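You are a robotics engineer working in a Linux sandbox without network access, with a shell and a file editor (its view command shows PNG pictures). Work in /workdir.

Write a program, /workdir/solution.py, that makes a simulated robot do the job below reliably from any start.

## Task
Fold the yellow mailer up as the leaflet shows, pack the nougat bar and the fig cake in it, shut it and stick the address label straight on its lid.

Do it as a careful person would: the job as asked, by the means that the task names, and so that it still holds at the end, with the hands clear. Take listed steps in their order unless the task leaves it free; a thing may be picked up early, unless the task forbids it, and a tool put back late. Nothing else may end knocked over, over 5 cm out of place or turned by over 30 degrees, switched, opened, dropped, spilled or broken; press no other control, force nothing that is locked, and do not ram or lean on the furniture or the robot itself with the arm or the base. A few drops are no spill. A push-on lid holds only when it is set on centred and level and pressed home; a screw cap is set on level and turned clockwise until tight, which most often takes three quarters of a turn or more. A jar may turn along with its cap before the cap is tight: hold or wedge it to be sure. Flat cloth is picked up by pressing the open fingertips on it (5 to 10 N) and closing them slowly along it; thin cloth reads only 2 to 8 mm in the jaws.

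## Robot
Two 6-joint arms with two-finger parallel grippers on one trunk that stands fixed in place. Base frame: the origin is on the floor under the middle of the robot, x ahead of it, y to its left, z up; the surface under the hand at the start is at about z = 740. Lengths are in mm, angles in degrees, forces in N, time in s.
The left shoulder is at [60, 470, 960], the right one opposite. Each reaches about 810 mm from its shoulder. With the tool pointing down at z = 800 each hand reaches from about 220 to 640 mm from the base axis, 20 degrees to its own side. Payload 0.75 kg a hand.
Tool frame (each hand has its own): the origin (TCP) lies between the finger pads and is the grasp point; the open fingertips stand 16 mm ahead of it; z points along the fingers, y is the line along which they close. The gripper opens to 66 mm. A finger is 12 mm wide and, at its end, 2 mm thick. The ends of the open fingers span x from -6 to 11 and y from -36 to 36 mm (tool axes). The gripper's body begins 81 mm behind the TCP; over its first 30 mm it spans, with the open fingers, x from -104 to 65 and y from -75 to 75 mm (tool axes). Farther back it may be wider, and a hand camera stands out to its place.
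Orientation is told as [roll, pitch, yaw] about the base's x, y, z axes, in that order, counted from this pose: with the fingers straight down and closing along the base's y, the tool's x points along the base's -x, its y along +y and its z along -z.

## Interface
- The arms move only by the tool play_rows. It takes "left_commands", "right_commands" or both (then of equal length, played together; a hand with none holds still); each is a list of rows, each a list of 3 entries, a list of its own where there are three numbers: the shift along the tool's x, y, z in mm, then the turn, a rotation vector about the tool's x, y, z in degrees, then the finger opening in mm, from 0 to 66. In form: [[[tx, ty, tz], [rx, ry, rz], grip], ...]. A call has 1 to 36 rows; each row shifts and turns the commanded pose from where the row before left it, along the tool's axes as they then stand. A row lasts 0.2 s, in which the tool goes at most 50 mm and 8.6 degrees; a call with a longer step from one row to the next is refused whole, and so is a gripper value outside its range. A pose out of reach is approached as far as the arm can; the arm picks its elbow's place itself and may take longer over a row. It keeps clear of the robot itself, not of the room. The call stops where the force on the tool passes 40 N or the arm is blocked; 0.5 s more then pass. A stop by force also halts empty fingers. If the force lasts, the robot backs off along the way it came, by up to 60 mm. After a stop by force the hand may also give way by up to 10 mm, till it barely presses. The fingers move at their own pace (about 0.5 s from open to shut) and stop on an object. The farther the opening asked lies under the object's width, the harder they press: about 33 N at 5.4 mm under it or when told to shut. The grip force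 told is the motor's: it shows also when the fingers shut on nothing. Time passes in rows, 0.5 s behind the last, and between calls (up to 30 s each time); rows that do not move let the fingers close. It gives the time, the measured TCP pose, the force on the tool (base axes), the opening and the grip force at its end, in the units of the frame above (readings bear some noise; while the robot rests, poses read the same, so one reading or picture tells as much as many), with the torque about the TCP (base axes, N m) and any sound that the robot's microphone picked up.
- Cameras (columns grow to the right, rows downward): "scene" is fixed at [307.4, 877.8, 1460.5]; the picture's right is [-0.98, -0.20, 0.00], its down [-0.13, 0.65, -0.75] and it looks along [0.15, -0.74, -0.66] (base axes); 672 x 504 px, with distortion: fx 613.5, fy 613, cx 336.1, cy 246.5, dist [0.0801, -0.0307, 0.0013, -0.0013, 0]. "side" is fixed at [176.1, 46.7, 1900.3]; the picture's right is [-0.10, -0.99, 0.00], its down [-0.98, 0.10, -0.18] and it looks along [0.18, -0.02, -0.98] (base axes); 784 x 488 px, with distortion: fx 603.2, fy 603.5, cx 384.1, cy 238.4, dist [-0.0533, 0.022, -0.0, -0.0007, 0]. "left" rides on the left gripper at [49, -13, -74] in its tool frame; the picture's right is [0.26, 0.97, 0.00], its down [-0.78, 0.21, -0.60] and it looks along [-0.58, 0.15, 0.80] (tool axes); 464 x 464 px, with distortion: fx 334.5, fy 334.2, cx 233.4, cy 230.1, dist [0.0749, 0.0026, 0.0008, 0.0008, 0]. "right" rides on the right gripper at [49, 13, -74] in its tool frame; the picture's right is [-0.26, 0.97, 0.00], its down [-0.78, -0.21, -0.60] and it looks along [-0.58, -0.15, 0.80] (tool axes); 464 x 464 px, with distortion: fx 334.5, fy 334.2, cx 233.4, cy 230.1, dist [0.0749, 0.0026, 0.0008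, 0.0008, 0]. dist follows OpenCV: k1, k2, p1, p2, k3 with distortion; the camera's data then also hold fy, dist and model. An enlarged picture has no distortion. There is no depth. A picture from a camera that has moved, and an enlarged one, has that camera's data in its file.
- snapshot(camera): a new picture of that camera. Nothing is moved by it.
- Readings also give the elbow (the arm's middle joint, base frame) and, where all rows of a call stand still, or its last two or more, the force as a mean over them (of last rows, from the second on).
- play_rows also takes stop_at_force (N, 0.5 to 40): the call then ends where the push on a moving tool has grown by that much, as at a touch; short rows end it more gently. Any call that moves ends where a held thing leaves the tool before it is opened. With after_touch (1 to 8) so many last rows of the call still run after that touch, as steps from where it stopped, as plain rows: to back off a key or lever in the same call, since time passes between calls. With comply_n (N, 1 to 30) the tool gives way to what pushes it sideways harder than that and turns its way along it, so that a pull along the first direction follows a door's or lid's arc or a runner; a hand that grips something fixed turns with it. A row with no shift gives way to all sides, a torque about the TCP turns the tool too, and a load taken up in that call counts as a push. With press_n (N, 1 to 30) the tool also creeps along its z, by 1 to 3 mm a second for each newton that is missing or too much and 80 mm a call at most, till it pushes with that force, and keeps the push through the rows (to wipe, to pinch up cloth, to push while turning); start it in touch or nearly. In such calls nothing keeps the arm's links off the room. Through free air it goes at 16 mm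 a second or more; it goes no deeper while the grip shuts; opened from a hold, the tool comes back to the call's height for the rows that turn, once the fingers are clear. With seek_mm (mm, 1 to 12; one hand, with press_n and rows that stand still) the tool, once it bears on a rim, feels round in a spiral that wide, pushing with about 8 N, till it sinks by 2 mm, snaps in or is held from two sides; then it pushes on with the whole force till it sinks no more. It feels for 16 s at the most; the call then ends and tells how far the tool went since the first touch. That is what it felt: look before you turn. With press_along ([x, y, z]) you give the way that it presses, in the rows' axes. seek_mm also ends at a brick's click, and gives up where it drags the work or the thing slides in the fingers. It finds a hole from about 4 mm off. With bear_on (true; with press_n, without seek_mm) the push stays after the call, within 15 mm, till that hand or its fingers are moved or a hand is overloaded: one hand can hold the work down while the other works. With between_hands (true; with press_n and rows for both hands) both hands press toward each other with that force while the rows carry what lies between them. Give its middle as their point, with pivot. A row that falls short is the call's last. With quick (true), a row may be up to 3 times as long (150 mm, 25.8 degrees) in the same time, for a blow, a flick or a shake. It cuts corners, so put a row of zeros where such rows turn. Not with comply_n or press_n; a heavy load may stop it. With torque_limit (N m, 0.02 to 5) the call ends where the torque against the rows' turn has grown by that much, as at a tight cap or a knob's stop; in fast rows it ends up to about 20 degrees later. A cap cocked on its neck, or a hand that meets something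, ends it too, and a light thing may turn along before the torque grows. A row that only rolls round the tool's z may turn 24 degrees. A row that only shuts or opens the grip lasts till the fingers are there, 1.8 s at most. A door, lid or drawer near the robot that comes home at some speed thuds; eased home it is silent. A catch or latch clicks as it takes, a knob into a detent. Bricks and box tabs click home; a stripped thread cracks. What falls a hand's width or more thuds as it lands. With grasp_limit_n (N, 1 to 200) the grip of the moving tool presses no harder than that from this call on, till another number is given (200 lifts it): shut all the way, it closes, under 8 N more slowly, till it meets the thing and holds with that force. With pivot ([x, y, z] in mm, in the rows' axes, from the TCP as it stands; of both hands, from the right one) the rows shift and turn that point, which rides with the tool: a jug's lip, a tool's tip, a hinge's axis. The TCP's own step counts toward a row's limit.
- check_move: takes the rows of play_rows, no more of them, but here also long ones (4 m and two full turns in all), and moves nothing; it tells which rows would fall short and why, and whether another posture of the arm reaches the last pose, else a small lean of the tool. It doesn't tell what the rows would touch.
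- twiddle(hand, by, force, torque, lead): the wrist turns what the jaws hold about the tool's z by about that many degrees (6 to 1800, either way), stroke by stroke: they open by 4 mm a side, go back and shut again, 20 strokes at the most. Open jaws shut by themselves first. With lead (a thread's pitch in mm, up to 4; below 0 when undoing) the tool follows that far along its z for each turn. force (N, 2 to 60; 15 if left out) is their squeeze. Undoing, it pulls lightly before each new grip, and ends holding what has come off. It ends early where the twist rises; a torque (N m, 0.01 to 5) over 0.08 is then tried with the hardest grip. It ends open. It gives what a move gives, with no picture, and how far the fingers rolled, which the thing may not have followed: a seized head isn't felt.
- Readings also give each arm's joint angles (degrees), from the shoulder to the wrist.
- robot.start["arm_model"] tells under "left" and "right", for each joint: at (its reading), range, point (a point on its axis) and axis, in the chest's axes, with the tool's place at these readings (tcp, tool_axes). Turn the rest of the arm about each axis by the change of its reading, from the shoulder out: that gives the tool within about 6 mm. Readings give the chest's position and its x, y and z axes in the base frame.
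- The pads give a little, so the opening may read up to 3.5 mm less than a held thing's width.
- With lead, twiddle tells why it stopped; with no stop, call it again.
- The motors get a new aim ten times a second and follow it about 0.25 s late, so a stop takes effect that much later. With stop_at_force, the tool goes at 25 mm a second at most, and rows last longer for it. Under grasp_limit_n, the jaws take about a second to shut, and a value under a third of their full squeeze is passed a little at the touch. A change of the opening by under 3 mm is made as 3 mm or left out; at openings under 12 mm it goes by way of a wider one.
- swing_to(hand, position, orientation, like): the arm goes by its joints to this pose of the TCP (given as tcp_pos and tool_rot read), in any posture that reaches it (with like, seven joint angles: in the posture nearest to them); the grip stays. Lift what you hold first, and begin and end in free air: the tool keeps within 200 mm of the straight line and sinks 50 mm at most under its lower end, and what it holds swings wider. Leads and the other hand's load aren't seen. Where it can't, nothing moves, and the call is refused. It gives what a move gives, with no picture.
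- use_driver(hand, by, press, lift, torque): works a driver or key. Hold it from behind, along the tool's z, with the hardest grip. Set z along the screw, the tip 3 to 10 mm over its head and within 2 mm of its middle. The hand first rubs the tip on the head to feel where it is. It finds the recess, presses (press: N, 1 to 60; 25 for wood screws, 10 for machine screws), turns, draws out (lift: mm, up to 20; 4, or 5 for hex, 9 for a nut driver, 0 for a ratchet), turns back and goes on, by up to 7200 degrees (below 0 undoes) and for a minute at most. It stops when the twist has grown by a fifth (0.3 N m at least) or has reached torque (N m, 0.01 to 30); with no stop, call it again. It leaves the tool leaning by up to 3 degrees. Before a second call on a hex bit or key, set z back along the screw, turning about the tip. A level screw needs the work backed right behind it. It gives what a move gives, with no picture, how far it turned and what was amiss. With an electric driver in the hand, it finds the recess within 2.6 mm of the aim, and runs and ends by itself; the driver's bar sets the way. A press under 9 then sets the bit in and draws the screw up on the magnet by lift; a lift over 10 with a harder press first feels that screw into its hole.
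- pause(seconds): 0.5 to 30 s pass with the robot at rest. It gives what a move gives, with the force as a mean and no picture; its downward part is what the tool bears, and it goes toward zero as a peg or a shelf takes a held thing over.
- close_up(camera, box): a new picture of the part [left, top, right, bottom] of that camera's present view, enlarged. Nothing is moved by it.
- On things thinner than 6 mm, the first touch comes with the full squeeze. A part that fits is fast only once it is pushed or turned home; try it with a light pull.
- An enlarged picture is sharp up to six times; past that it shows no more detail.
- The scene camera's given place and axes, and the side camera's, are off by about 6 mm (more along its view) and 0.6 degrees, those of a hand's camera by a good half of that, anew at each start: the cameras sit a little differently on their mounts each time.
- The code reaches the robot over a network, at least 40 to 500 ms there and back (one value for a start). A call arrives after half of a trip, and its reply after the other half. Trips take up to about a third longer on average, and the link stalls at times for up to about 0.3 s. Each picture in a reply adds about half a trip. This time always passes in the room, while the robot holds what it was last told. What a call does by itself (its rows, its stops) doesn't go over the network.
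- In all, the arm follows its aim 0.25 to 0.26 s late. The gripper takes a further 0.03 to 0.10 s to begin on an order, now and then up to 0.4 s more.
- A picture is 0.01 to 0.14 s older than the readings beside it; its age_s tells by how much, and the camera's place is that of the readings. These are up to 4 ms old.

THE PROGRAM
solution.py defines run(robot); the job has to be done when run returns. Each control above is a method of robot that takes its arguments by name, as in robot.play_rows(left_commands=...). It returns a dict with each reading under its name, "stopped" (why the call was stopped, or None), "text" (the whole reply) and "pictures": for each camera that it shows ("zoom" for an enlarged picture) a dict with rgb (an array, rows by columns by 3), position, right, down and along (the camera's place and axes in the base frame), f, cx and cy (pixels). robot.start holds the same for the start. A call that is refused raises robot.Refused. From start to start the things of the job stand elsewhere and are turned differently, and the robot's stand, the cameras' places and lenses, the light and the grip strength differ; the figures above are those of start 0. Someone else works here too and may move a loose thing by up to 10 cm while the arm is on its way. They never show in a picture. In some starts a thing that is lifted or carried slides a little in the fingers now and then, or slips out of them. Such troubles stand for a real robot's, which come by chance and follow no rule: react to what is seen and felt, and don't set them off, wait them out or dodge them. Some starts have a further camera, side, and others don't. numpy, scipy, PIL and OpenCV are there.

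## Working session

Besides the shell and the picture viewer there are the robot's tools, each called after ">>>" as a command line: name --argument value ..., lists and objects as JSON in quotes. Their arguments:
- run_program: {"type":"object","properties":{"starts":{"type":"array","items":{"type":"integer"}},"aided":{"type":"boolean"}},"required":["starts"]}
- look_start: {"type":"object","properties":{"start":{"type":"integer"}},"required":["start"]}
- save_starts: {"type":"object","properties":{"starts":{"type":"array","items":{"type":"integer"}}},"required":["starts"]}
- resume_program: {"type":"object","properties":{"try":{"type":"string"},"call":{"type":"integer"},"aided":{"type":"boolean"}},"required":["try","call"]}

Start 0 reads:
time: 0.0
left_tcp_pos: [320.6, 150.5, 1050.1]
left_tool_rot: [0.6, 0.5, -0.1]
left_force: [0.5, 0.1, 1.0]
left_moment: [0.01, 0.01, -0.02]
left_width: 66.0
left_gripper_force: 0.0
left_joint angles: [50.8, 10.9, 0.0, 77.9, 0.0, 92.0, 50.6]
left_elbow: [132.9, 381.1, 1243.2]
right_tcp_pos: [330.7, -126.4, 1051.6]
right_tool_rot: [-0.5, 0.5, 0.0]
right_force: [-0.2, -0.5, 0.1]
right_moment: [-0.01, 0.04, 0.03]
right_width: 66.0
right_gripper_force: 0.1
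right_joint angles: [51.7, 16.1, 0.0, 70.1, 0.1, 94.5, 51.6]
right_elbow: [146.9, -360.0, 1231.9]
chest position: [0.1, -0.1, 960.0]
chest axes: [[1.0, -0.0004, 0.0], [0.0004, 1.0, 0.0], [0.0, 0.0, 1.0]]
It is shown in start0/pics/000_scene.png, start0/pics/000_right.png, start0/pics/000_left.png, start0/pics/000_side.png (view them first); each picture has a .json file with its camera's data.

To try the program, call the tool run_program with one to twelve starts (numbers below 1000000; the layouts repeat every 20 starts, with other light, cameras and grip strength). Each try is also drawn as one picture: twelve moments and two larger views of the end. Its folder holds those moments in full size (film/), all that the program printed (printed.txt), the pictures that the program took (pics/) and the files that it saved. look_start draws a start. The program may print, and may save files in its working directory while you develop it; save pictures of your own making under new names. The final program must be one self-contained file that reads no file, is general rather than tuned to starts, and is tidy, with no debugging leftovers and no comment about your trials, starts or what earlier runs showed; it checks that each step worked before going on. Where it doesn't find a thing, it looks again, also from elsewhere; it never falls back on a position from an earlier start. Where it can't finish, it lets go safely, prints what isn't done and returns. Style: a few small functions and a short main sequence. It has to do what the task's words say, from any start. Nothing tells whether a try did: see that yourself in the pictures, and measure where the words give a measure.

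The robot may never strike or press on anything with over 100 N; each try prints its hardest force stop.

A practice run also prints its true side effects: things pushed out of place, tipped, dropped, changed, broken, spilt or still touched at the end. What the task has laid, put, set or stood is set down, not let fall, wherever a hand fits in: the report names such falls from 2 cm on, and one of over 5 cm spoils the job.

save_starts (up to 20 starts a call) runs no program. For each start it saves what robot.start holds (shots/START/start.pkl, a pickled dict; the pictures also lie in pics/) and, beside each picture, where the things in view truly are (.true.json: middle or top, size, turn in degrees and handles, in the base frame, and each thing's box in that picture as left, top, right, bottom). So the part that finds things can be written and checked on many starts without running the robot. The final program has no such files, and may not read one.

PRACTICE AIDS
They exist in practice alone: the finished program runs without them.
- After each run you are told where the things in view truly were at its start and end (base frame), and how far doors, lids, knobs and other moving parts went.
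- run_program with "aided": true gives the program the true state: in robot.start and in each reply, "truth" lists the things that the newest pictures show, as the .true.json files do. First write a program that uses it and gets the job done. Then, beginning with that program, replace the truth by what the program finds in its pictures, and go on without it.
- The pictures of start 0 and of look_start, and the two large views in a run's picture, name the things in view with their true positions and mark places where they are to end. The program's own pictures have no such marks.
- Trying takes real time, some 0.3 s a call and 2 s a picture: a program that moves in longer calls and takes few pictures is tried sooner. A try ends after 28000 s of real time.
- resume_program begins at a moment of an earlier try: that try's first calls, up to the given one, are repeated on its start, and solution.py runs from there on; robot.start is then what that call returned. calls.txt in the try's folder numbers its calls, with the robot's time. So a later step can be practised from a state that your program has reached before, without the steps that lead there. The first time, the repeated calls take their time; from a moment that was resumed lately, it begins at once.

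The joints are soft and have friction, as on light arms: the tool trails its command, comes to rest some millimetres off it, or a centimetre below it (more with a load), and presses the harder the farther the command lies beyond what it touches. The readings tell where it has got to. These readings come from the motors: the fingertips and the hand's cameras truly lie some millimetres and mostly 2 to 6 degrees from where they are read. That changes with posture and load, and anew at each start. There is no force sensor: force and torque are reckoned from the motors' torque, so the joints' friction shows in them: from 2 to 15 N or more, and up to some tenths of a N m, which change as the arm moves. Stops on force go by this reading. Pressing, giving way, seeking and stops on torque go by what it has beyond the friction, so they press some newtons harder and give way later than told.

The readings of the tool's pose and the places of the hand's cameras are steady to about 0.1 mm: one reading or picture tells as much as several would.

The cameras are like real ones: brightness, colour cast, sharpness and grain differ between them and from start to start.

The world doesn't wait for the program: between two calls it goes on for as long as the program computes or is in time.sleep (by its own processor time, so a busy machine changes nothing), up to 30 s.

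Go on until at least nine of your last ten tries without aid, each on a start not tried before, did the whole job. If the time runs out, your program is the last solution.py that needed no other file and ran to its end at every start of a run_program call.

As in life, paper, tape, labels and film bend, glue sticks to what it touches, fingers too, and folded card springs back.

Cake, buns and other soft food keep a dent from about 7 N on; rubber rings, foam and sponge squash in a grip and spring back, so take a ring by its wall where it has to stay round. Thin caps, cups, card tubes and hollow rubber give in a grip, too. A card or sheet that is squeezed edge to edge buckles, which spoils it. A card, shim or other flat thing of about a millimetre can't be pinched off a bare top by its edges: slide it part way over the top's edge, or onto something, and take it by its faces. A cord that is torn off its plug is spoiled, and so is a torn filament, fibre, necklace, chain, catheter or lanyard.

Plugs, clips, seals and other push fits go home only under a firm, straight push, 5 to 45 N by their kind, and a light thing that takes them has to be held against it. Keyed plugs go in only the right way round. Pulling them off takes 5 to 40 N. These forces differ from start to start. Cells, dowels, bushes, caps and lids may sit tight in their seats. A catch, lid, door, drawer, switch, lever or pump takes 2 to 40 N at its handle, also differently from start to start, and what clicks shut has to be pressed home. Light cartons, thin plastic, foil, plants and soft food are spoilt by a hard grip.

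```bash
cd /workdir; ls -laR . | head -50; cat start0/pics/*.json
```

```text
.:
total 16
drwxr-xr-x  4 agent agent 4096 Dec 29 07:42 .
drwxr-xr-x 22 root  root  4096 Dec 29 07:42 ..
drwxr-xr-x  2 agent agent 4096 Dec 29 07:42 pics
drwxr-xr-x  3 agent agent 4096 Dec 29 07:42 start0

./pics:
total 8
drwxr-xr-x 2 agent agent 4096 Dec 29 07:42 .
drwxr-xr-x 4 agent agent 4096 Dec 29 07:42 ..

./start0:
total 12
drwxr-xr-x 3 agent agent 4096 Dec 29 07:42 .
drwxr-xr-x 4 agent agent 4096 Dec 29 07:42 ..
drwxr-xr-x 2 agent agent 4096 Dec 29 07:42 pics

./start0/pics:
total 1572
drwxr-xr-x 2 agent agent   4096 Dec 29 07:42 .
drwxr-xr-x 3 agent agent   4096 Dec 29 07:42 ..
-rw-r--r-- 1 agent agent    273 Jan  1  1970 000_left.json
-rw-r--r-- 1 agent agent 252014 Jan  1  1970 000_left.png
-rw-r--r-- 1 agent agent    274 Jan  1  1970 000_right.json
-rw-r--r-- 1 agent agent 319928 Jan  1  1970 000_right.png
-rw-r--r-- 1 agent agent    276 Jan  1  1970 000_scene.json
-rw-r--r-- 1 agent agent 445979 Jan  1  1970 000_scene.png
-rw-r--r-- 1 agent agent    271 Jan  1  1970 000_side.json
-rw-r--r-- 1 agent agent 560850 Jan  1  1970 000_side.png
{"position": [272.2, 137.4, 1124.9], "right": [-0.2535, 0.9672, 0.0125], "down": [0.7825, 0.1974, 0.5905], "along": [0.5688, 0.1595, -0.8069], "f": 334.5, "cx": 233.4, "cy": 230.1, "fy": 334.2, "dist": [0.0749, 0.0026, 0.0008, 0.0008, 0], "model": "radial", "age_s": 0.032}{"position": [283.2, -112.2, 1126.0], "right": [0.2557, 0.9667, -0.0114], "down": [0.7817, -0.1997, 0.5909], "along": [0.5689, -0.16, -0.8067], "f": 334.5, "cx": 233.4, "cy": 230.1, "fy": 334.2, "dist": [0.0749, 0.0026, 0.0008, 0.0008, 0], "model": "radial", "age_s": 0.027}{"position": [307.4, 877.8, 1460.5], "right": [-0.9806, -0.1959, 0.0], "down": [-0.1292, 0.6468, -0.7516], "along":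 [0.1473, -0.7371, -0.6596], "f": 613.5, "cx": 336.1, "cy": 246.5, "fy": 613.0, "dist": [0.0801, -0.0307, 0.0013, -0.0013, 0], "model": "radial", "age_s": 0.065}{"position": [176.1, 46.7, 1900.3], "right": [-0.1001, -0.995, 0.0], "down": [-0.9786, 0.0984, -0.1805], "along": [0.1796, -0.0181, -0.9836], "f": 603.2, "cx": 384.1, "cy": 238.4, "fy": 603.5, "dist": [-0.0533, 0.022, -0.0, -0.0007, 0], "model": "radial", "age_s": 0.113}
```

View /workdir/start0/pics/000_scene.png

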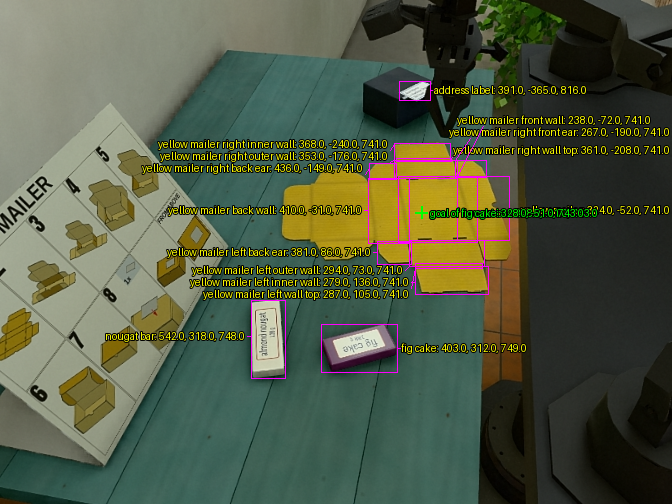

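View /workdir/start0/pics/000_side.png

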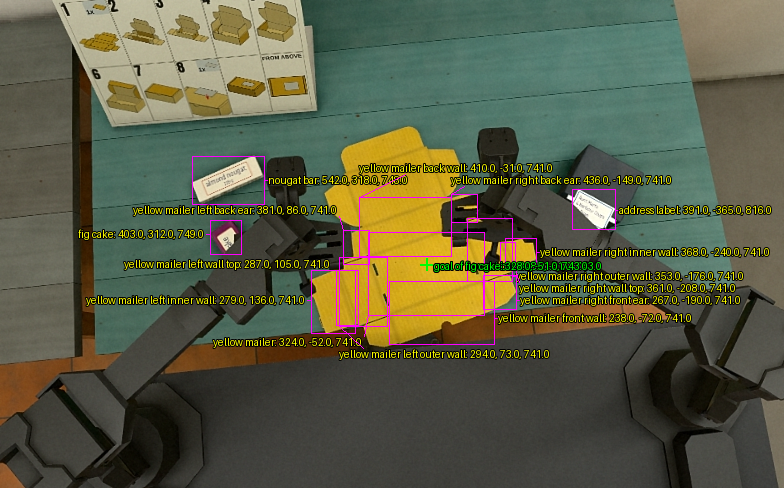

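View /workdir/start0/pics/000_left.png

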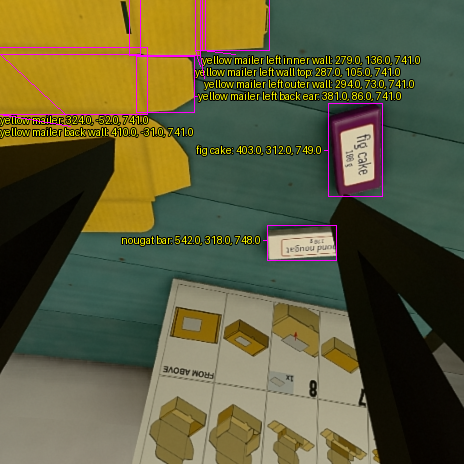

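View /workdir/start0/pics/000_right.png

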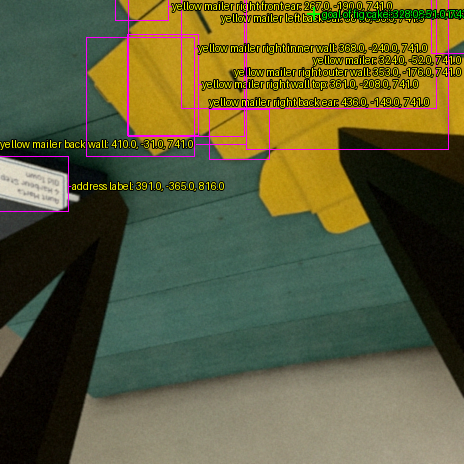

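>>> save_starts --starts '[0,1,2,3,4,5,6,7,8,9,10,11,12,13,14,15,16,17,18,19]'

```text
shots/0: start.pkl, pics/000_scene.true.json, pics/000_right.true.json, pics/000_left.true.json, pics/000_side.true.json
shots/1: start.pkl, pics/000_scene.true.json, pics/000_right.true.json, pics/000_left.true.json, pics/000_side.true.json
shots/2: start.pkl, pics/000_scene.true.json, pics/000_right.true.json, pics/000_left.true.json, pics/000_side.true.json
shots/3: start.pkl, pics/000_scene.true.json, pics/000_right.true.json, pics/000_left.true.json, pics/000_side.true.json
shots/4: start.pkl, pics/000_scene.true.json, pics/000_right.true.json, pics/000_left.true.json, pics/000_side.true.json
shots/5: start.pkl, pics/000_scene.true.json, pics/000_right.true.json, pics/000_left.true.json, pics/000_side.true.json
shots/6: start.pkl, pics/000_scene.true.json, pics/000_right.true.json, pics/000_left.true.json, pics/000_side.true.json
shots/7: start.pkl, pics/000_scene.true.json, pics/000_right.true.json, pics/000_left.true.json, pics/000_side.true.json
shots/8: start.pkl, pics/000_scene.true.json, pics/000_right.true.json, pics/000_left.true.json, pics/000_side.true.json
shots/9: start.pkl, pics/000_scene.true.json, pics/000_right.true.json, pics/000_left.true.json, pics/000_side.true.json
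shots/10: start.pkl, pics/000_scene.true.json, pics/000_right.true.json, pics/000_left.true.json, pics/000_side.true.json
shots/11: start.pkl, pics/000_scene.true.json, pics/000_right.true.json, pics/000_left.true.json, pics/000_side.true.json
shots/12: start.pkl, pics/000_scene.true.json, pics/000_right.true.json, pics/000_left.true.json, pics/000_side.true.json
shots/13: start.pkl, pics/000_scene.true.json, pics/000_right.true.json, pics/000_left.true.json, pics/000_side.true.json
shots/14: start.pkl, pics/000_scene.true.json, pics/000_right.true.json, pics/000_left.true.json, pics/000_side.true.json
shots/15: start.pkl, pics/000_scene.true.json, pics/000_right.true.json, pics/000_left.true.json, pics/000_side.true.json
shots/16: start.pkl, pics/000_scene.true.json, pics/000_right.true.json, pics/000_left.true.json, pics/000_side.true.json
shots/17: start.pkl, pics/000_scene.true.json, pics/000_right.true.json, pics/000_left.true.json, pics/000_side.true.json
shots/18: start.pkl, pics/000_scene.true.json, pics/000_right.true.json, pics/000_left.true.json, pics/000_side.true.json
shots/19: start.pkl, pics/000_scene.true.json, pics/000_right.true.json, pics/000_left.true.json, pics/000_side.true.json
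```

```bash
cd /workdir; nproc; free -g; python3 -c "
import sys, numpy, scipy, cv2, PIL; print(sys.version, numpy.__version__, scipy.__version__, cv2.__version__, PIL.__version__)"; pip list 2>/dev/null
```

```text
2
               total        used        free      shared  buff/cache   available
Mem:               3           0           3           0           0           3
Swap:              0           0           0
3.13.15 (main, Aug  5 2026, 12:25:43) [GCC 15.3.0] 2.3.5 1.16.1 4.12.0 12.3.0
```

```bash
cd /workdir; ls -R shots/0; for c in scene side left right; do echo $c; cat shots/0/pics/000_$c.true.json; echo; done; python3 -c "
import pickle,pprint
d=pickle.load(open('shots/0/start.pkl','rb'))
for k,v in d.items():
    if k=='pictures':
        for c,p in v.items(): print(c,{kk:(vv if kk!='rgb' else vv.shape) for kk,vv in p.items()})
    else: print(k, ':', v)
"
```

```text
shots/0:
pics
start.pkl

shots/0/pics:
000_left.json
000_left.png
000_left.true.json
000_right.json
000_right.png
000_right.true.json
000_scene.json
000_scene.png
000_scene.true.json
000_side.json
000_side.png
000_side.true.json
scene
{"time_s": 0.0, "things": [{"name": "yellow mailer", "centre": [324.0, -52.0, 741.0], "size": [196.0, 118.0, 3.0], "yaw": -77.0, "tilt": 0, "foot_top_z": [740.0, 743.0], "box": [398, 176, 477, 242]}, {"name": "nougat bar", "centre": [542.0, 318.0, 748.0], "size": [135.0, 45.0, 17.0], "yaw": -71.0, "tilt": 0, "foot_top_z": [740.0, 757.0], "box": [251, 300, 285, 378]}, {"name": "yellow mailer inside", "top": [328.0, -51.0, 743.0], "size": [152.0, 91.0], "yaw": -77.0}, {"name": "fig cake", "centre": [403.0, 312.0, 749.0], "size": [100.0, 50.0, 18.0], "yaw": 29.0, "tilt": 0, "foot_top_z": [740.0, 758.0], "box": [321, 324, 397, 372]}, {"name": "address label",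 "centre": [391.0, -365.0, 816.0], "size": [76.0, 50.0, 0.0], "yaw": -125.0, "tilt": 0, "foot_top_z": [815.0, 816.0], "box": [399, 81, 430, 100]}, {"name": "yellow mailer left inner wall", "centre": [279.0, 136.0, 741.0], "handles": [[274.0, 157.0, 741.0]], "moves": "turns", "axis": [0.97, 0.23, 0.0], "pivot": [286.0, 108.0, 741.0], "now": 0.0, "shut_open": [90.0, 0.0], "box": [415, 266, 488, 294]}, {"name": "yellow mailer left wall top", "centre": [287.0, 105.0, 741.0], "moves": "turns", "axis": [0.97, 0.23, 0.0], "pivot": [287.0, 101.0, 741.0], "now": 0.0, "shut_open": [90.0, 0.0], "box": [415, 263, 482, 268]}, {"name": "yellow mailer right outer wall", "centre": [353.0, -176.0, 741.0], "moves": "turns", "axis": [-0.97, -0.23, 0.0], "pivot": [346.0, -147.0, 741.0], "now": -0.0, "shut_open": [90.0, 0.0], "box": [394, 160, 457, 178]}, {"name": "yellow mailer left outer wall", "centre": [294.0, 73.0, 741.0], "moves": "turns", "axis": [0.97, 0.23, 0.0], "pivot": [301.0, 44.0, 741.0], "now": -0.0, "shut_open": [90.0, 0.0], "box": [409, 240, 484, 266]}, {"name": "yellow mailer left back ear", "centre": [381.0, 86.0, 741.0], "handles": [[372.0, 106.0, 741.0]], "moves": "turns", "axis": [0.97, 0.23, 0.0], "pivot": [389.0, 61.0, 741.0], "now": 0.0, "shut_open": [90.0, 0.0], "box": [377, 241, 411, 264]}, {"name": "yellow mailer right wall top", "centre": [361.0, -208.0, 741.0], "moves": "turns", "axis": [-0.97, -0.23, 0.0], "pivot": [360.0, -205.0, 741.0], "now": 0.0, "shut_open": [90.0, 0.0], "box": [396, 158, 451, 161]}, {"name": "yellow mailer right front ear", "centre": [267.0, -190.0, 741.0], "handles": [[275.0, -209.0, 741.0]], "moves": "turns", "axis": [-0.97, -0.23, 0.0], "pivot": [259.0, -165.0, 741.0], "now": -0.0, "shut_open": [90.0, 0.0], "box": [455, 160, 486, 177]},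 {"name": "yellow mailer front wall", "centre": [238.0, -72.0, 741.0], "moves": "turns", "axis": [-0.23, 0.97, 0.0], "pivot": [266.0, -65.0, 741.0], "now": 0.0, "shut_open": [90.0, 0.0], "box": [457, 176, 509, 240]}, {"name": "yellow mailer right back ear", "centre": [436.0, -149.0, 741.0], "handles": [[437.0, -171.0, 741.0]], "moves": "turns", "axis": [-0.97, -0.23, 0.0], "pivot": [432.0, -123.0, 741.0], "now": 0.0, "shut_open": [90.0, 0.0], "box": [369, 163, 396, 179]}, {"name": "yellow mailer back wall", "centre": [410.0, -31.0, 741.0], "moves": "turns", "axis": [0.23, -0.97, 0.0], "pivot": [381.0, -38.0, 741.0], "now": -0.0, "shut_open": [90.0, 0.0], "box": [368, 178, 409, 243]}, {"name": "yellow mailer right inner wall", "centre": [368.0, -240.0, 741.0], "handles": [[373.0, -260.0, 741.0]], "moves": "turns", "axis": [-0.97, -0.23, 0.0], "pivot": [362.0, -211.0, 741.0], "now": 0.0, "shut_open": [90.0, 0.0], "box": [394, 143, 450, 160]}]}
side
{"time_s": 0.0, "things": [{"name": "yellow mailer", "centre": [324.0, -52.0, 741.0], "size": [196.0, 118.0, 3.0], "yaw": -77.0, "tilt": 0, "foot_top_z": [740.0, 743.0], "box": [368, 232, 484, 315]}, {"name": "nougat bar", "centre": [542.0, 318.0, 748.0], "size": [135.0, 45.0, 17.0], "yaw": -71.0, "tilt": 0, "foot_top_z": [740.0, 757.0], "box": [192, 156, 264, 204]}, {"name": "yellow mailer inside", "top": [328.0, -51.0, 743.0], "size": [152.0, 91.0], "yaw": -77.0}, {"name": "fig cake", "centre": [403.0, 312.0, 749.0], "size": [100.0, 50.0, 18.0], "yaw": 29.0, "tilt": 0, "foot_top_z": [740.0, 758.0], "box": [210, 220, 241, 254]}, {"name": "address label", "centre": [391.0, -365.0, 816.0], "size": [76.0, 50.0, 0.0], "yaw": -125.0, "tilt": 0, "foot_top_z": [815.0, 816.0], "box": [572, 189, 615, 229]}, {"name": "yellow mailer left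 inner wall", "centre": [279.0, 136.0, 741.0], "handles": [[274.0, 157.0, 741.0]], "moves": "turns", "axis": [0.97, 0.23, 0.0], "pivot": [286.0, 108.0, 741.0], "now": 0.0, "shut_open": [90.0, 0.0], "box": [311, 270, 355, 333]}, {"name": "yellow mailer left wall top", "centre": [287.0, 105.0, 741.0], "moves": "turns", "axis": [0.97, 0.23, 0.0], "pivot": [287.0, 101.0, 741.0], "now": 0.0, "shut_open": [90.0, 0.0], "box": [336, 270, 358, 325]}, {"name": "yellow mailer right outer wall", "centre": [353.0, -176.0, 741.0], "moves": "turns", "axis": [-0.97, -0.23, 0.0], "pivot": [346.0, -147.0, 741.0], "now": -0.0, "shut_open": [90.0, 0.0], "box": [467, 218, 512, 281]}, {"name": "yellow mailer left outer wall", "centre": [294.0, 73.0, 741.0], "moves": "turns", "axis": [0.97, 0.23, 0.0], "pivot": [301.0, 44.0, 741.0], "now": -0.0, "shut_open": [90.0, 0.0], "box": [339, 257, 387, 326]}, {"name": "yellow mailer left back ear", "centre": [381.0, 86.0, 741.0], "handles": [[372.0, 106.0, 741.0]], "moves": "turns", "axis": [0.97, 0.23, 0.0], "pivot": [389.0, 61.0, 741.0], "now": 0.0, "shut_open": [90.0, 0.0], "box": [343, 230, 369, 264]}, {"name": "yellow mailer right wall top", "centre": [361.0, -208.0, 741.0], "moves": "turns", "axis": [-0.97, -0.23, 0.0], "pivot": [360.0, -205.0, 741.0], "now": 0.0, "shut_open": [90.0, 0.0], "box": [500, 242, 515, 269]}, {"name": "yellow mailer right front ear", "centre": [267.0, -190.0, 741.0], "handles": [[275.0, -209.0, 741.0]], "moves": "turns", "axis": [-0.97, -0.23, 0.0], "pivot": [259.0, -165.0, 741.0], "now": -0.0, "shut_open": [90.0, 0.0], "box": [483, 275, 516, 309]}, {"name": "yellow mailer front wall", "centre": [238.0, -72.0, 741.0], "moves": "turns", "axis": [-0.23, 0.97, 0.0], "pivot": [266.0, -65.0, 741.0], "now": 0.0, "shut_open":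 [90.0, 0.0], "box": [389, 281, 494, 344]}, {"name": "yellow mailer right back ear", "centre": [436.0, -149.0, 741.0], "handles": [[437.0, -171.0, 741.0]], "moves": "turns", "axis": [-0.97, -0.23, 0.0], "pivot": [432.0, -123.0, 741.0], "now": 0.0, "shut_open": [90.0, 0.0], "box": [451, 194, 477, 222]}, {"name": "yellow mailer back wall", "centre": [410.0, -31.0, 741.0], "moves": "turns", "axis": [0.23, -0.97, 0.0], "pivot": [381.0, -38.0, 741.0], "now": -0.0, "shut_open": [90.0, 0.0], "box": [359, 197, 451, 256]}, {"name": "yellow mailer right inner wall", "centre": [368.0, -240.0, 741.0], "handles": [[373.0, -260.0, 741.0]], "moves": "turns", "axis": [-0.97, -0.23, 0.0], "pivot": [362.0, -211.0, 741.0], "now": 0.0, "shut_open": [90.0, 0.0], "box": [505, 238, 536, 268]}]}
left
{"time_s": 0.0, "things": [{"name": "yellow mailer", "centre": [324.0, -52.0, 741.0], "size": [196.0, 118.0, 3.0], "yaw": -77.0, "tilt": 0, "foot_top_z": [740.0, 743.0], "box": [-10, -13, 140, 54]}, {"name": "nougat bar", "centre": [542.0, 318.0, 748.0], "size": [135.0, 45.0, 17.0], "yaw": -71.0, "tilt": 0, "foot_top_z": [740.0, 757.0], "box": [267, 225, 336, 260]}, {"name": "yellow mailer inside", "top": [328.0, -51.0, 743.0], "size": [152.0, 91.0], "yaw": -77.0}, {"name": "fig cake", "centre": [403.0, 312.0, 749.0], "size": [100.0, 50.0, 18.0], "yaw": 29.0, "tilt": 0, "foot_top_z": [740.0, 758.0], "box": [328, 103, 382, 196]}, {"name": "address label", "centre": [391.0, -365.0, 816.0], "size": [76.0, 50.0, 0.0], "yaw": -125.0, "tilt": 0, "foot_top_z": [815.0, 816.0]}, {"name": "yellow mailer left inner wall", "centre": [279.0, 136.0, 741.0], "handles": [[274.0, 157.0, 741.0]], "moves": "turns", "axis": [0.97, 0.23, 0.0], "pivot": [286.0, 108.0, 741.0], "now": 0.0, "shut_open": [90.0, 0.0], "box":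 [202, -5, 269, 50]}, {"name": "yellow mailer left wall top", "centre": [287.0, 105.0, 741.0], "moves": "turns", "axis": [0.97, 0.23, 0.0], "pivot": [287.0, 101.0, 741.0], "now": 0.0, "shut_open": [90.0, 0.0], "box": [195, -5, 205, 50]}, {"name": "yellow mailer right outer wall", "centre": [353.0, -176.0, 741.0], "moves": "turns", "axis": [-0.97, -0.23, 0.0], "pivot": [346.0, -147.0, 741.0], "now": -0.0, "shut_open": [90.0, 0.0]}, {"name": "yellow mailer left outer wall", "centre": [294.0, 73.0, 741.0], "moves": "turns", "axis": [0.97, 0.23, 0.0], "pivot": [301.0, 44.0, 741.0], "now": -0.0, "shut_open": [90.0, 0.0], "box": [129, -7, 200, 55]}, {"name": "yellow mailer left back ear", "centre": [381.0, 86.0, 741.0], "handles": [[372.0, 106.0, 741.0]], "moves": "turns", "axis": [0.97, 0.23, 0.0], "pivot": [389.0, 61.0, 741.0], "now": 0.0, "shut_open": [90.0, 0.0], "box": [136, 56, 194, 112]}, {"name": "yellow mailer right wall top", "centre": [361.0, -208.0, 741.0], "moves": "turns", "axis": [-0.97, -0.23, 0.0], "pivot": [360.0, -205.0, 741.0], "now": 0.0, "shut_open": [90.0, 0.0]}, {"name": "yellow mailer right front ear", "centre": [267.0, -190.0, 741.0], "handles": [[275.0, -209.0, 741.0]], "moves": "turns", "axis": [-0.97, -0.23, 0.0], "pivot": [259.0, -165.0, 741.0], "now": -0.0, "shut_open": [90.0, 0.0]}, {"name": "yellow mailer front wall", "centre": [238.0, -72.0, 741.0], "moves": "turns", "axis": [-0.23, 0.97, 0.0], "pivot": [266.0, -65.0, 741.0], "now": 0.0, "shut_open": [90.0, 0.0]}, {"name": "yellow mailer right back ear", "centre": [436.0, -149.0, 741.0], "handles": [[437.0, -171.0, 741.0]], "moves": "turns", "axis": [-0.97, -0.23, 0.0], "pivot": [432.0, -123.0, 741.0], "now": 0.0, "shut_open": [90.0, 0.0]}, {"name": "yellow mailer back wall", "centre": [410.0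, -31.0, 741.0], "moves": "turns", "axis": [0.23, -0.97, 0.0], "pivot": [381.0, -38.0, 741.0], "now": -0.0, "shut_open": [90.0, 0.0], "box": [-7, 47, 147, 114]}, {"name": "yellow mailer right inner wall", "centre": [368.0, -240.0, 741.0], "handles": [[373.0, -260.0, 741.0]], "moves": "turns", "axis": [-0.97, -0.23, 0.0], "pivot": [362.0, -211.0, 741.0], "now": 0.0, "shut_open": [90.0, 0.0]}]}
right
{"time_s": 0.0, "things": [{"name": "yellow mailer", "centre": [324.0, -52.0, 741.0], "size": [196.0, 118.0, 3.0], "yaw": -77.0, "tilt": 0, "foot_top_z": [740.0, 743.0], "box": [181, -11, 436, 108]}, {"name": "nougat bar", "centre": [542.0, 318.0, 748.0], "size": [135.0, 45.0, 17.0], "yaw": -71.0, "tilt": 0, "foot_top_z": [740.0, 757.0]}, {"name": "yellow mailer inside", "top": [328.0, -51.0, 743.0], "size": [152.0, 91.0], "yaw": -77.0}, {"name": "fig cake", "centre": [403.0, 312.0, 749.0], "size": [100.0, 50.0, 18.0], "yaw": 29.0, "tilt": 0, "foot_top_z": [740.0, 758.0]}, {"name": "address label", "centre": [391.0, -365.0, 816.0], "size": [76.0, 50.0, 0.0], "yaw": -125.0, "tilt": 0, "foot_top_z": [815.0, 816.0], "box": [-3, 156, 68, 211]}, {"name": "yellow mailer left inner wall", "centre": [279.0, 136.0, 741.0], "handles": [[274.0, 157.0, 741.0]], "moves": "turns", "axis": [0.97, 0.23, 0.0], "pivot": [286.0, 108.0, 741.0], "now": 0.0, "shut_open": [90.0, 0.0]}, {"name": "yellow mailer left wall top", "centre": [287.0, 105.0, 741.0], "moves": "turns", "axis": [0.97, 0.23, 0.0], "pivot": [287.0, 101.0, 741.0], "now": 0.0, "shut_open": [90.0, 0.0]}, {"name": "yellow mailer right outer wall", "centre": [353.0, -176.0, 741.0], "moves": "turns", "axis": [-0.97, -0.23, 0.0], "pivot": [346.0, -147.0, 741.0], "now": -0.0, "shut_open": [90.0, 0.0], "box": [128, -7, 244, 136]}, {"name":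 "yellow mailer left outer wall", "centre": [294.0, 73.0, 741.0], "moves": "turns", "axis": [0.97, 0.23, 0.0], "pivot": [301.0, 44.0, 741.0], "now": -0.0, "shut_open": [90.0, 0.0]}, {"name": "yellow mailer left back ear", "centre": [381.0, 86.0, 741.0], "handles": [[372.0, 106.0, 741.0]], "moves": "turns", "axis": [0.97, 0.23, 0.0], "pivot": [389.0, 61.0, 741.0], "now": 0.0, "shut_open": [90.0, 0.0], "box": [431, -14, 478, 53]}, {"name": "yellow mailer right wall top", "centre": [361.0, -208.0, 741.0], "moves": "turns", "axis": [-0.97, -0.23, 0.0], "pivot": [360.0, -205.0, 741.0], "now": 0.0, "shut_open": [90.0, 0.0], "box": [127, 34, 198, 135]}, {"name": "yellow mailer right front ear", "centre": [267.0, -190.0, 741.0], "handles": [[275.0, -209.0, 741.0]], "moves": "turns", "axis": [-0.97, -0.23, 0.0], "pivot": [259.0, -165.0, 741.0], "now": -0.0, "shut_open": [90.0, 0.0], "box": [115, -7, 168, 20]}, {"name": "yellow mailer front wall", "centre": [238.0, -72.0, 741.0], "moves": "turns", "axis": [-0.23, 0.97, 0.0], "pivot": [266.0, -65.0, 741.0], "now": 0.0, "shut_open": [90.0, 0.0]}, {"name": "yellow mailer right back ear", "centre": [436.0, -149.0, 741.0], "handles": [[437.0, -171.0, 741.0]], "moves": "turns", "axis": [-0.97, -0.23, 0.0], "pivot": [432.0, -123.0, 741.0], "now": 0.0, "shut_open": [90.0, 0.0], "box": [209, 109, 269, 159]}, {"name": "yellow mailer back wall", "centre": [410.0, -31.0, 741.0], "moves": "turns", "axis": [0.23, -0.97, 0.0], "pivot": [381.0, -38.0, 741.0], "now": -0.0, "shut_open": [90.0, 0.0], "box": [246, -11, 448, 149]}, {"name": "yellow mailer right inner wall", "centre": [368.0, -240.0, 741.0], "handles": [[373.0, -260.0, 741.0]], "moves": "turns", "axis": [-0.97, -0.23, 0.0], "pivot": [362.0, -211.0, 741.0], "now": 0.0, "shut_open": [90.0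, 0.0], "box": [86, 37, 194, 156]}]}
stopped : None
text : time: 0.0
left_tcp_pos: [320.6, 150.5, 1050.1]
left_tool_rot: [0.6, 0.5, -0.1]
left_force: [0.5, 0.1, 1.0]
left_moment: [0.01, 0.01, -0.02]
left_width: 66.0
left_gripper_force: 0.0
left_joint angles: [50.8, 10.9, 0.0, 77.9, 0.0, 92.0, 50.6]
left_elbow: [132.9, 381.1, 1243.2]
right_tcp_pos: [330.7, -126.4, 1051.6]
right_tool_rot: [-0.5, 0.5, 0.0]
right_force: [-0.2, -0.5, 0.1]
right_moment: [-0.01, 0.04, 0.03]
right_width: 66.0
right_gripper_force: 0.1
right_joint angles: [51.7, 16.1, 0.0, 70.1, 0.1, 94.5, 51.6]
right_elbow: [146.9, -360.0, 1231.9]
chest position: [0.1, -0.1, 960.0]
chest axes: [[1.0, -0.0004, 0.0], [0.0004, 1.0, 0.0], [0.0, 0.0, 1.0]]
time : 0.0
left_tcp_pos : [320.6, 150.5, 1050.1]
left_tool_rot : [0.6, 0.5, -0.1]
left_force : [0.5, 0.1, 1.0]
left_moment : [0.01, 0.01, -0.02]
left_width : 66.0
left_gripper_force : 0.0
left_joint angles : [50.8, 10.9, 0.0, 77.9, 0.0, 92.0, 50.6]
left_elbow : [132.9, 381.1, 1243.2]
right_tcp_pos : [330.7, -126.4, 1051.6]
right_tool_rot : [-0.5, 0.5, 0.0]
right_force : [-0.2, -0.5, 0.1]
right_moment : [-0.01, 0.04, 0.03]
right_width : 66.0
right_gripper_force : 0.1
right_joint angles : [51.7, 16.1, 0.0, 70.1, 0.1, 94.5, 51.6]
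right_elbow : [146.9, -360.0, 1231.9]
chest position : [0.1, -0.1, 960.0]
chest axes : [[1.0, -0.0004, 0.0], [0.0004, 1.0, 0.0], [0.0, 0.0, 1.0]]
scene {'position': array([ 307.4,  877.8, 1460.5]), 'right': array([-0.9806, -0.1959,  0.    ]), 'down': array([-0.1292,  0.6468, -0.7516]), 'along': array([ 0.1473, -0.7371, -0.6596]), 'f': 613.5, 'cx': 336.1, 'cy': 246.5, 'fy': 613.0, 'dist': array([ 0.0801, -0.0307,  0.0013, -0.0013,  0.    ]), 'model': 'radial', 'age_s': 0.065, 'rgb': (504, 672, 3)}
right {'position': array([ 283.2, -112.2, 1126. ]), 'right': array([ 0.2557,  0.9667, -0.0114]), 'down': array([ 0.7817, -0.1997,  0.5909]), 'along': array([ 0.5689, -0.16  , -0.8067]), 'f': 334.5, 'cx': 233.4, 'cy': 230.1, 'fy': 334.2, 'dist': array([0.0749, 0.0026, 0.0008, 0.0008, 0.    ]), 'model': 'radial', 'age_s': 0.027, 'rgb': (464, 464, 3)}
left {'position': array([ 272.2,  137.4, 1124.9]), 'right': array([-0.2535,  0.9672,  0.0125]), 'down': array([0.7825, 0.1974, 0.5905]), 'along': array([ 0.5688,  0.1595, -0.8069]), 'f': 334.5, 'cx': 233.4, 'cy': 230.1, 'fy': 334.2, 'dist': array([0.0749, 0.0026, 0.0008, 0.0008, 0.    ]), 'model': 'radial', 'age_s': 0.032, 'rgb': (464, 464, 3)}
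side {'position': array([ 176.1,   46.7, 1900.3]), 'right': array([-0.1001, -0.995 ,  0.    ]), 'down': array([-0.9786,  0.0984, -0.1805]), 'along': array([ 0.1796, -0.0181, -0.9836]), 'f': 603.2, 'cx': 384.1, 'cy': 238.4, 'fy': 603.5, 'dist': array([-0.0533,  0.022 , -0.    , -0.0007,  0.    ]), 'model': 'radial', 'age_s': 0.113, 'rgb': (488, 784, 3)}
arm_model : {'left': {'at': [50.77, 10.86, 0.0, 77.91, 0.03, 92.04, 50.63], 'range': [[-175.0, 175.0], [-104.0, 70.0], [0.0, 0.0], [2.0, 178.0], [-175.0, 175.0], [-105.0, 126.0], [-175.0, 175.0]], 'point': [[60.0, 470.0, -48.0], [60.0, 470.0, 0.0], [60.0, 470.0, 0.0], [132.7, 380.9, 283.4], [259.2, 226.0, 287.7], [322.4, 148.6, 289.8], [321.4, 149.7, 185.1]], 'axis': [[0.0, 0.0, -1.0], [0.7747, 0.6324, 0.0], [0.0, 0.0, 0.0], [0.7747, 0.6324, 0.0], [-0.6322, 0.7745, -0.0214], [0.7747, 0.6324, -0.0005], [0.0094, -0.0107, 0.9999]], 'slides': [False, False, False, False, False, False, False], 'tcp': [320.6, 150.7, 90.1], 'tool_axes': [[-1.0, 0.0016, 0.0086], [0.0017, 0.9999, 0.0107], [-0.0086, 0.0107, -0.9999]]}, 'right': {'at': [51.73, 16.15, 0.0, 70.1, 0.1, 94.46, 51.64], 'range': [[-175.0, 175.0], [-104.0, 70.0], [0.0, 0.0], [2.0, 178.0], [-175.0, 175.0], [-105.0, 126.0], [-175.0, 175.0]], 'point': [[60.0, -470.0, -48.1], [60.0, -470.0, 0.0], [60.0, -470.0, 0.0], [147.1, -359.6, 271.6], [270.7, -202.9, 284.7], [332.5, -124.5, 291.2], [331.6, -125.5, 186.5]], 'axis': [[0.0, 0.0, 1.0], [-0.7851, 0.6193, 0.0], [0.0, 0.0, 0.0], [-0.7851, 0.6193, 0.0], [0.618, 0.7834, 0.0654], [-0.7852, 0.6192, 0.0018], [-0.0091, -0.0087, -0.9999]], 'slides': [False, False, False, False, False, False, False], 'tcp': [330.8, -126.3, 91.5], 'tool_axes': [[-1.0, -0.001, 0.0083], [-0.001, 1.0, -0.0087], [-0.0083, -0.0087, -0.9999]]}}
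```

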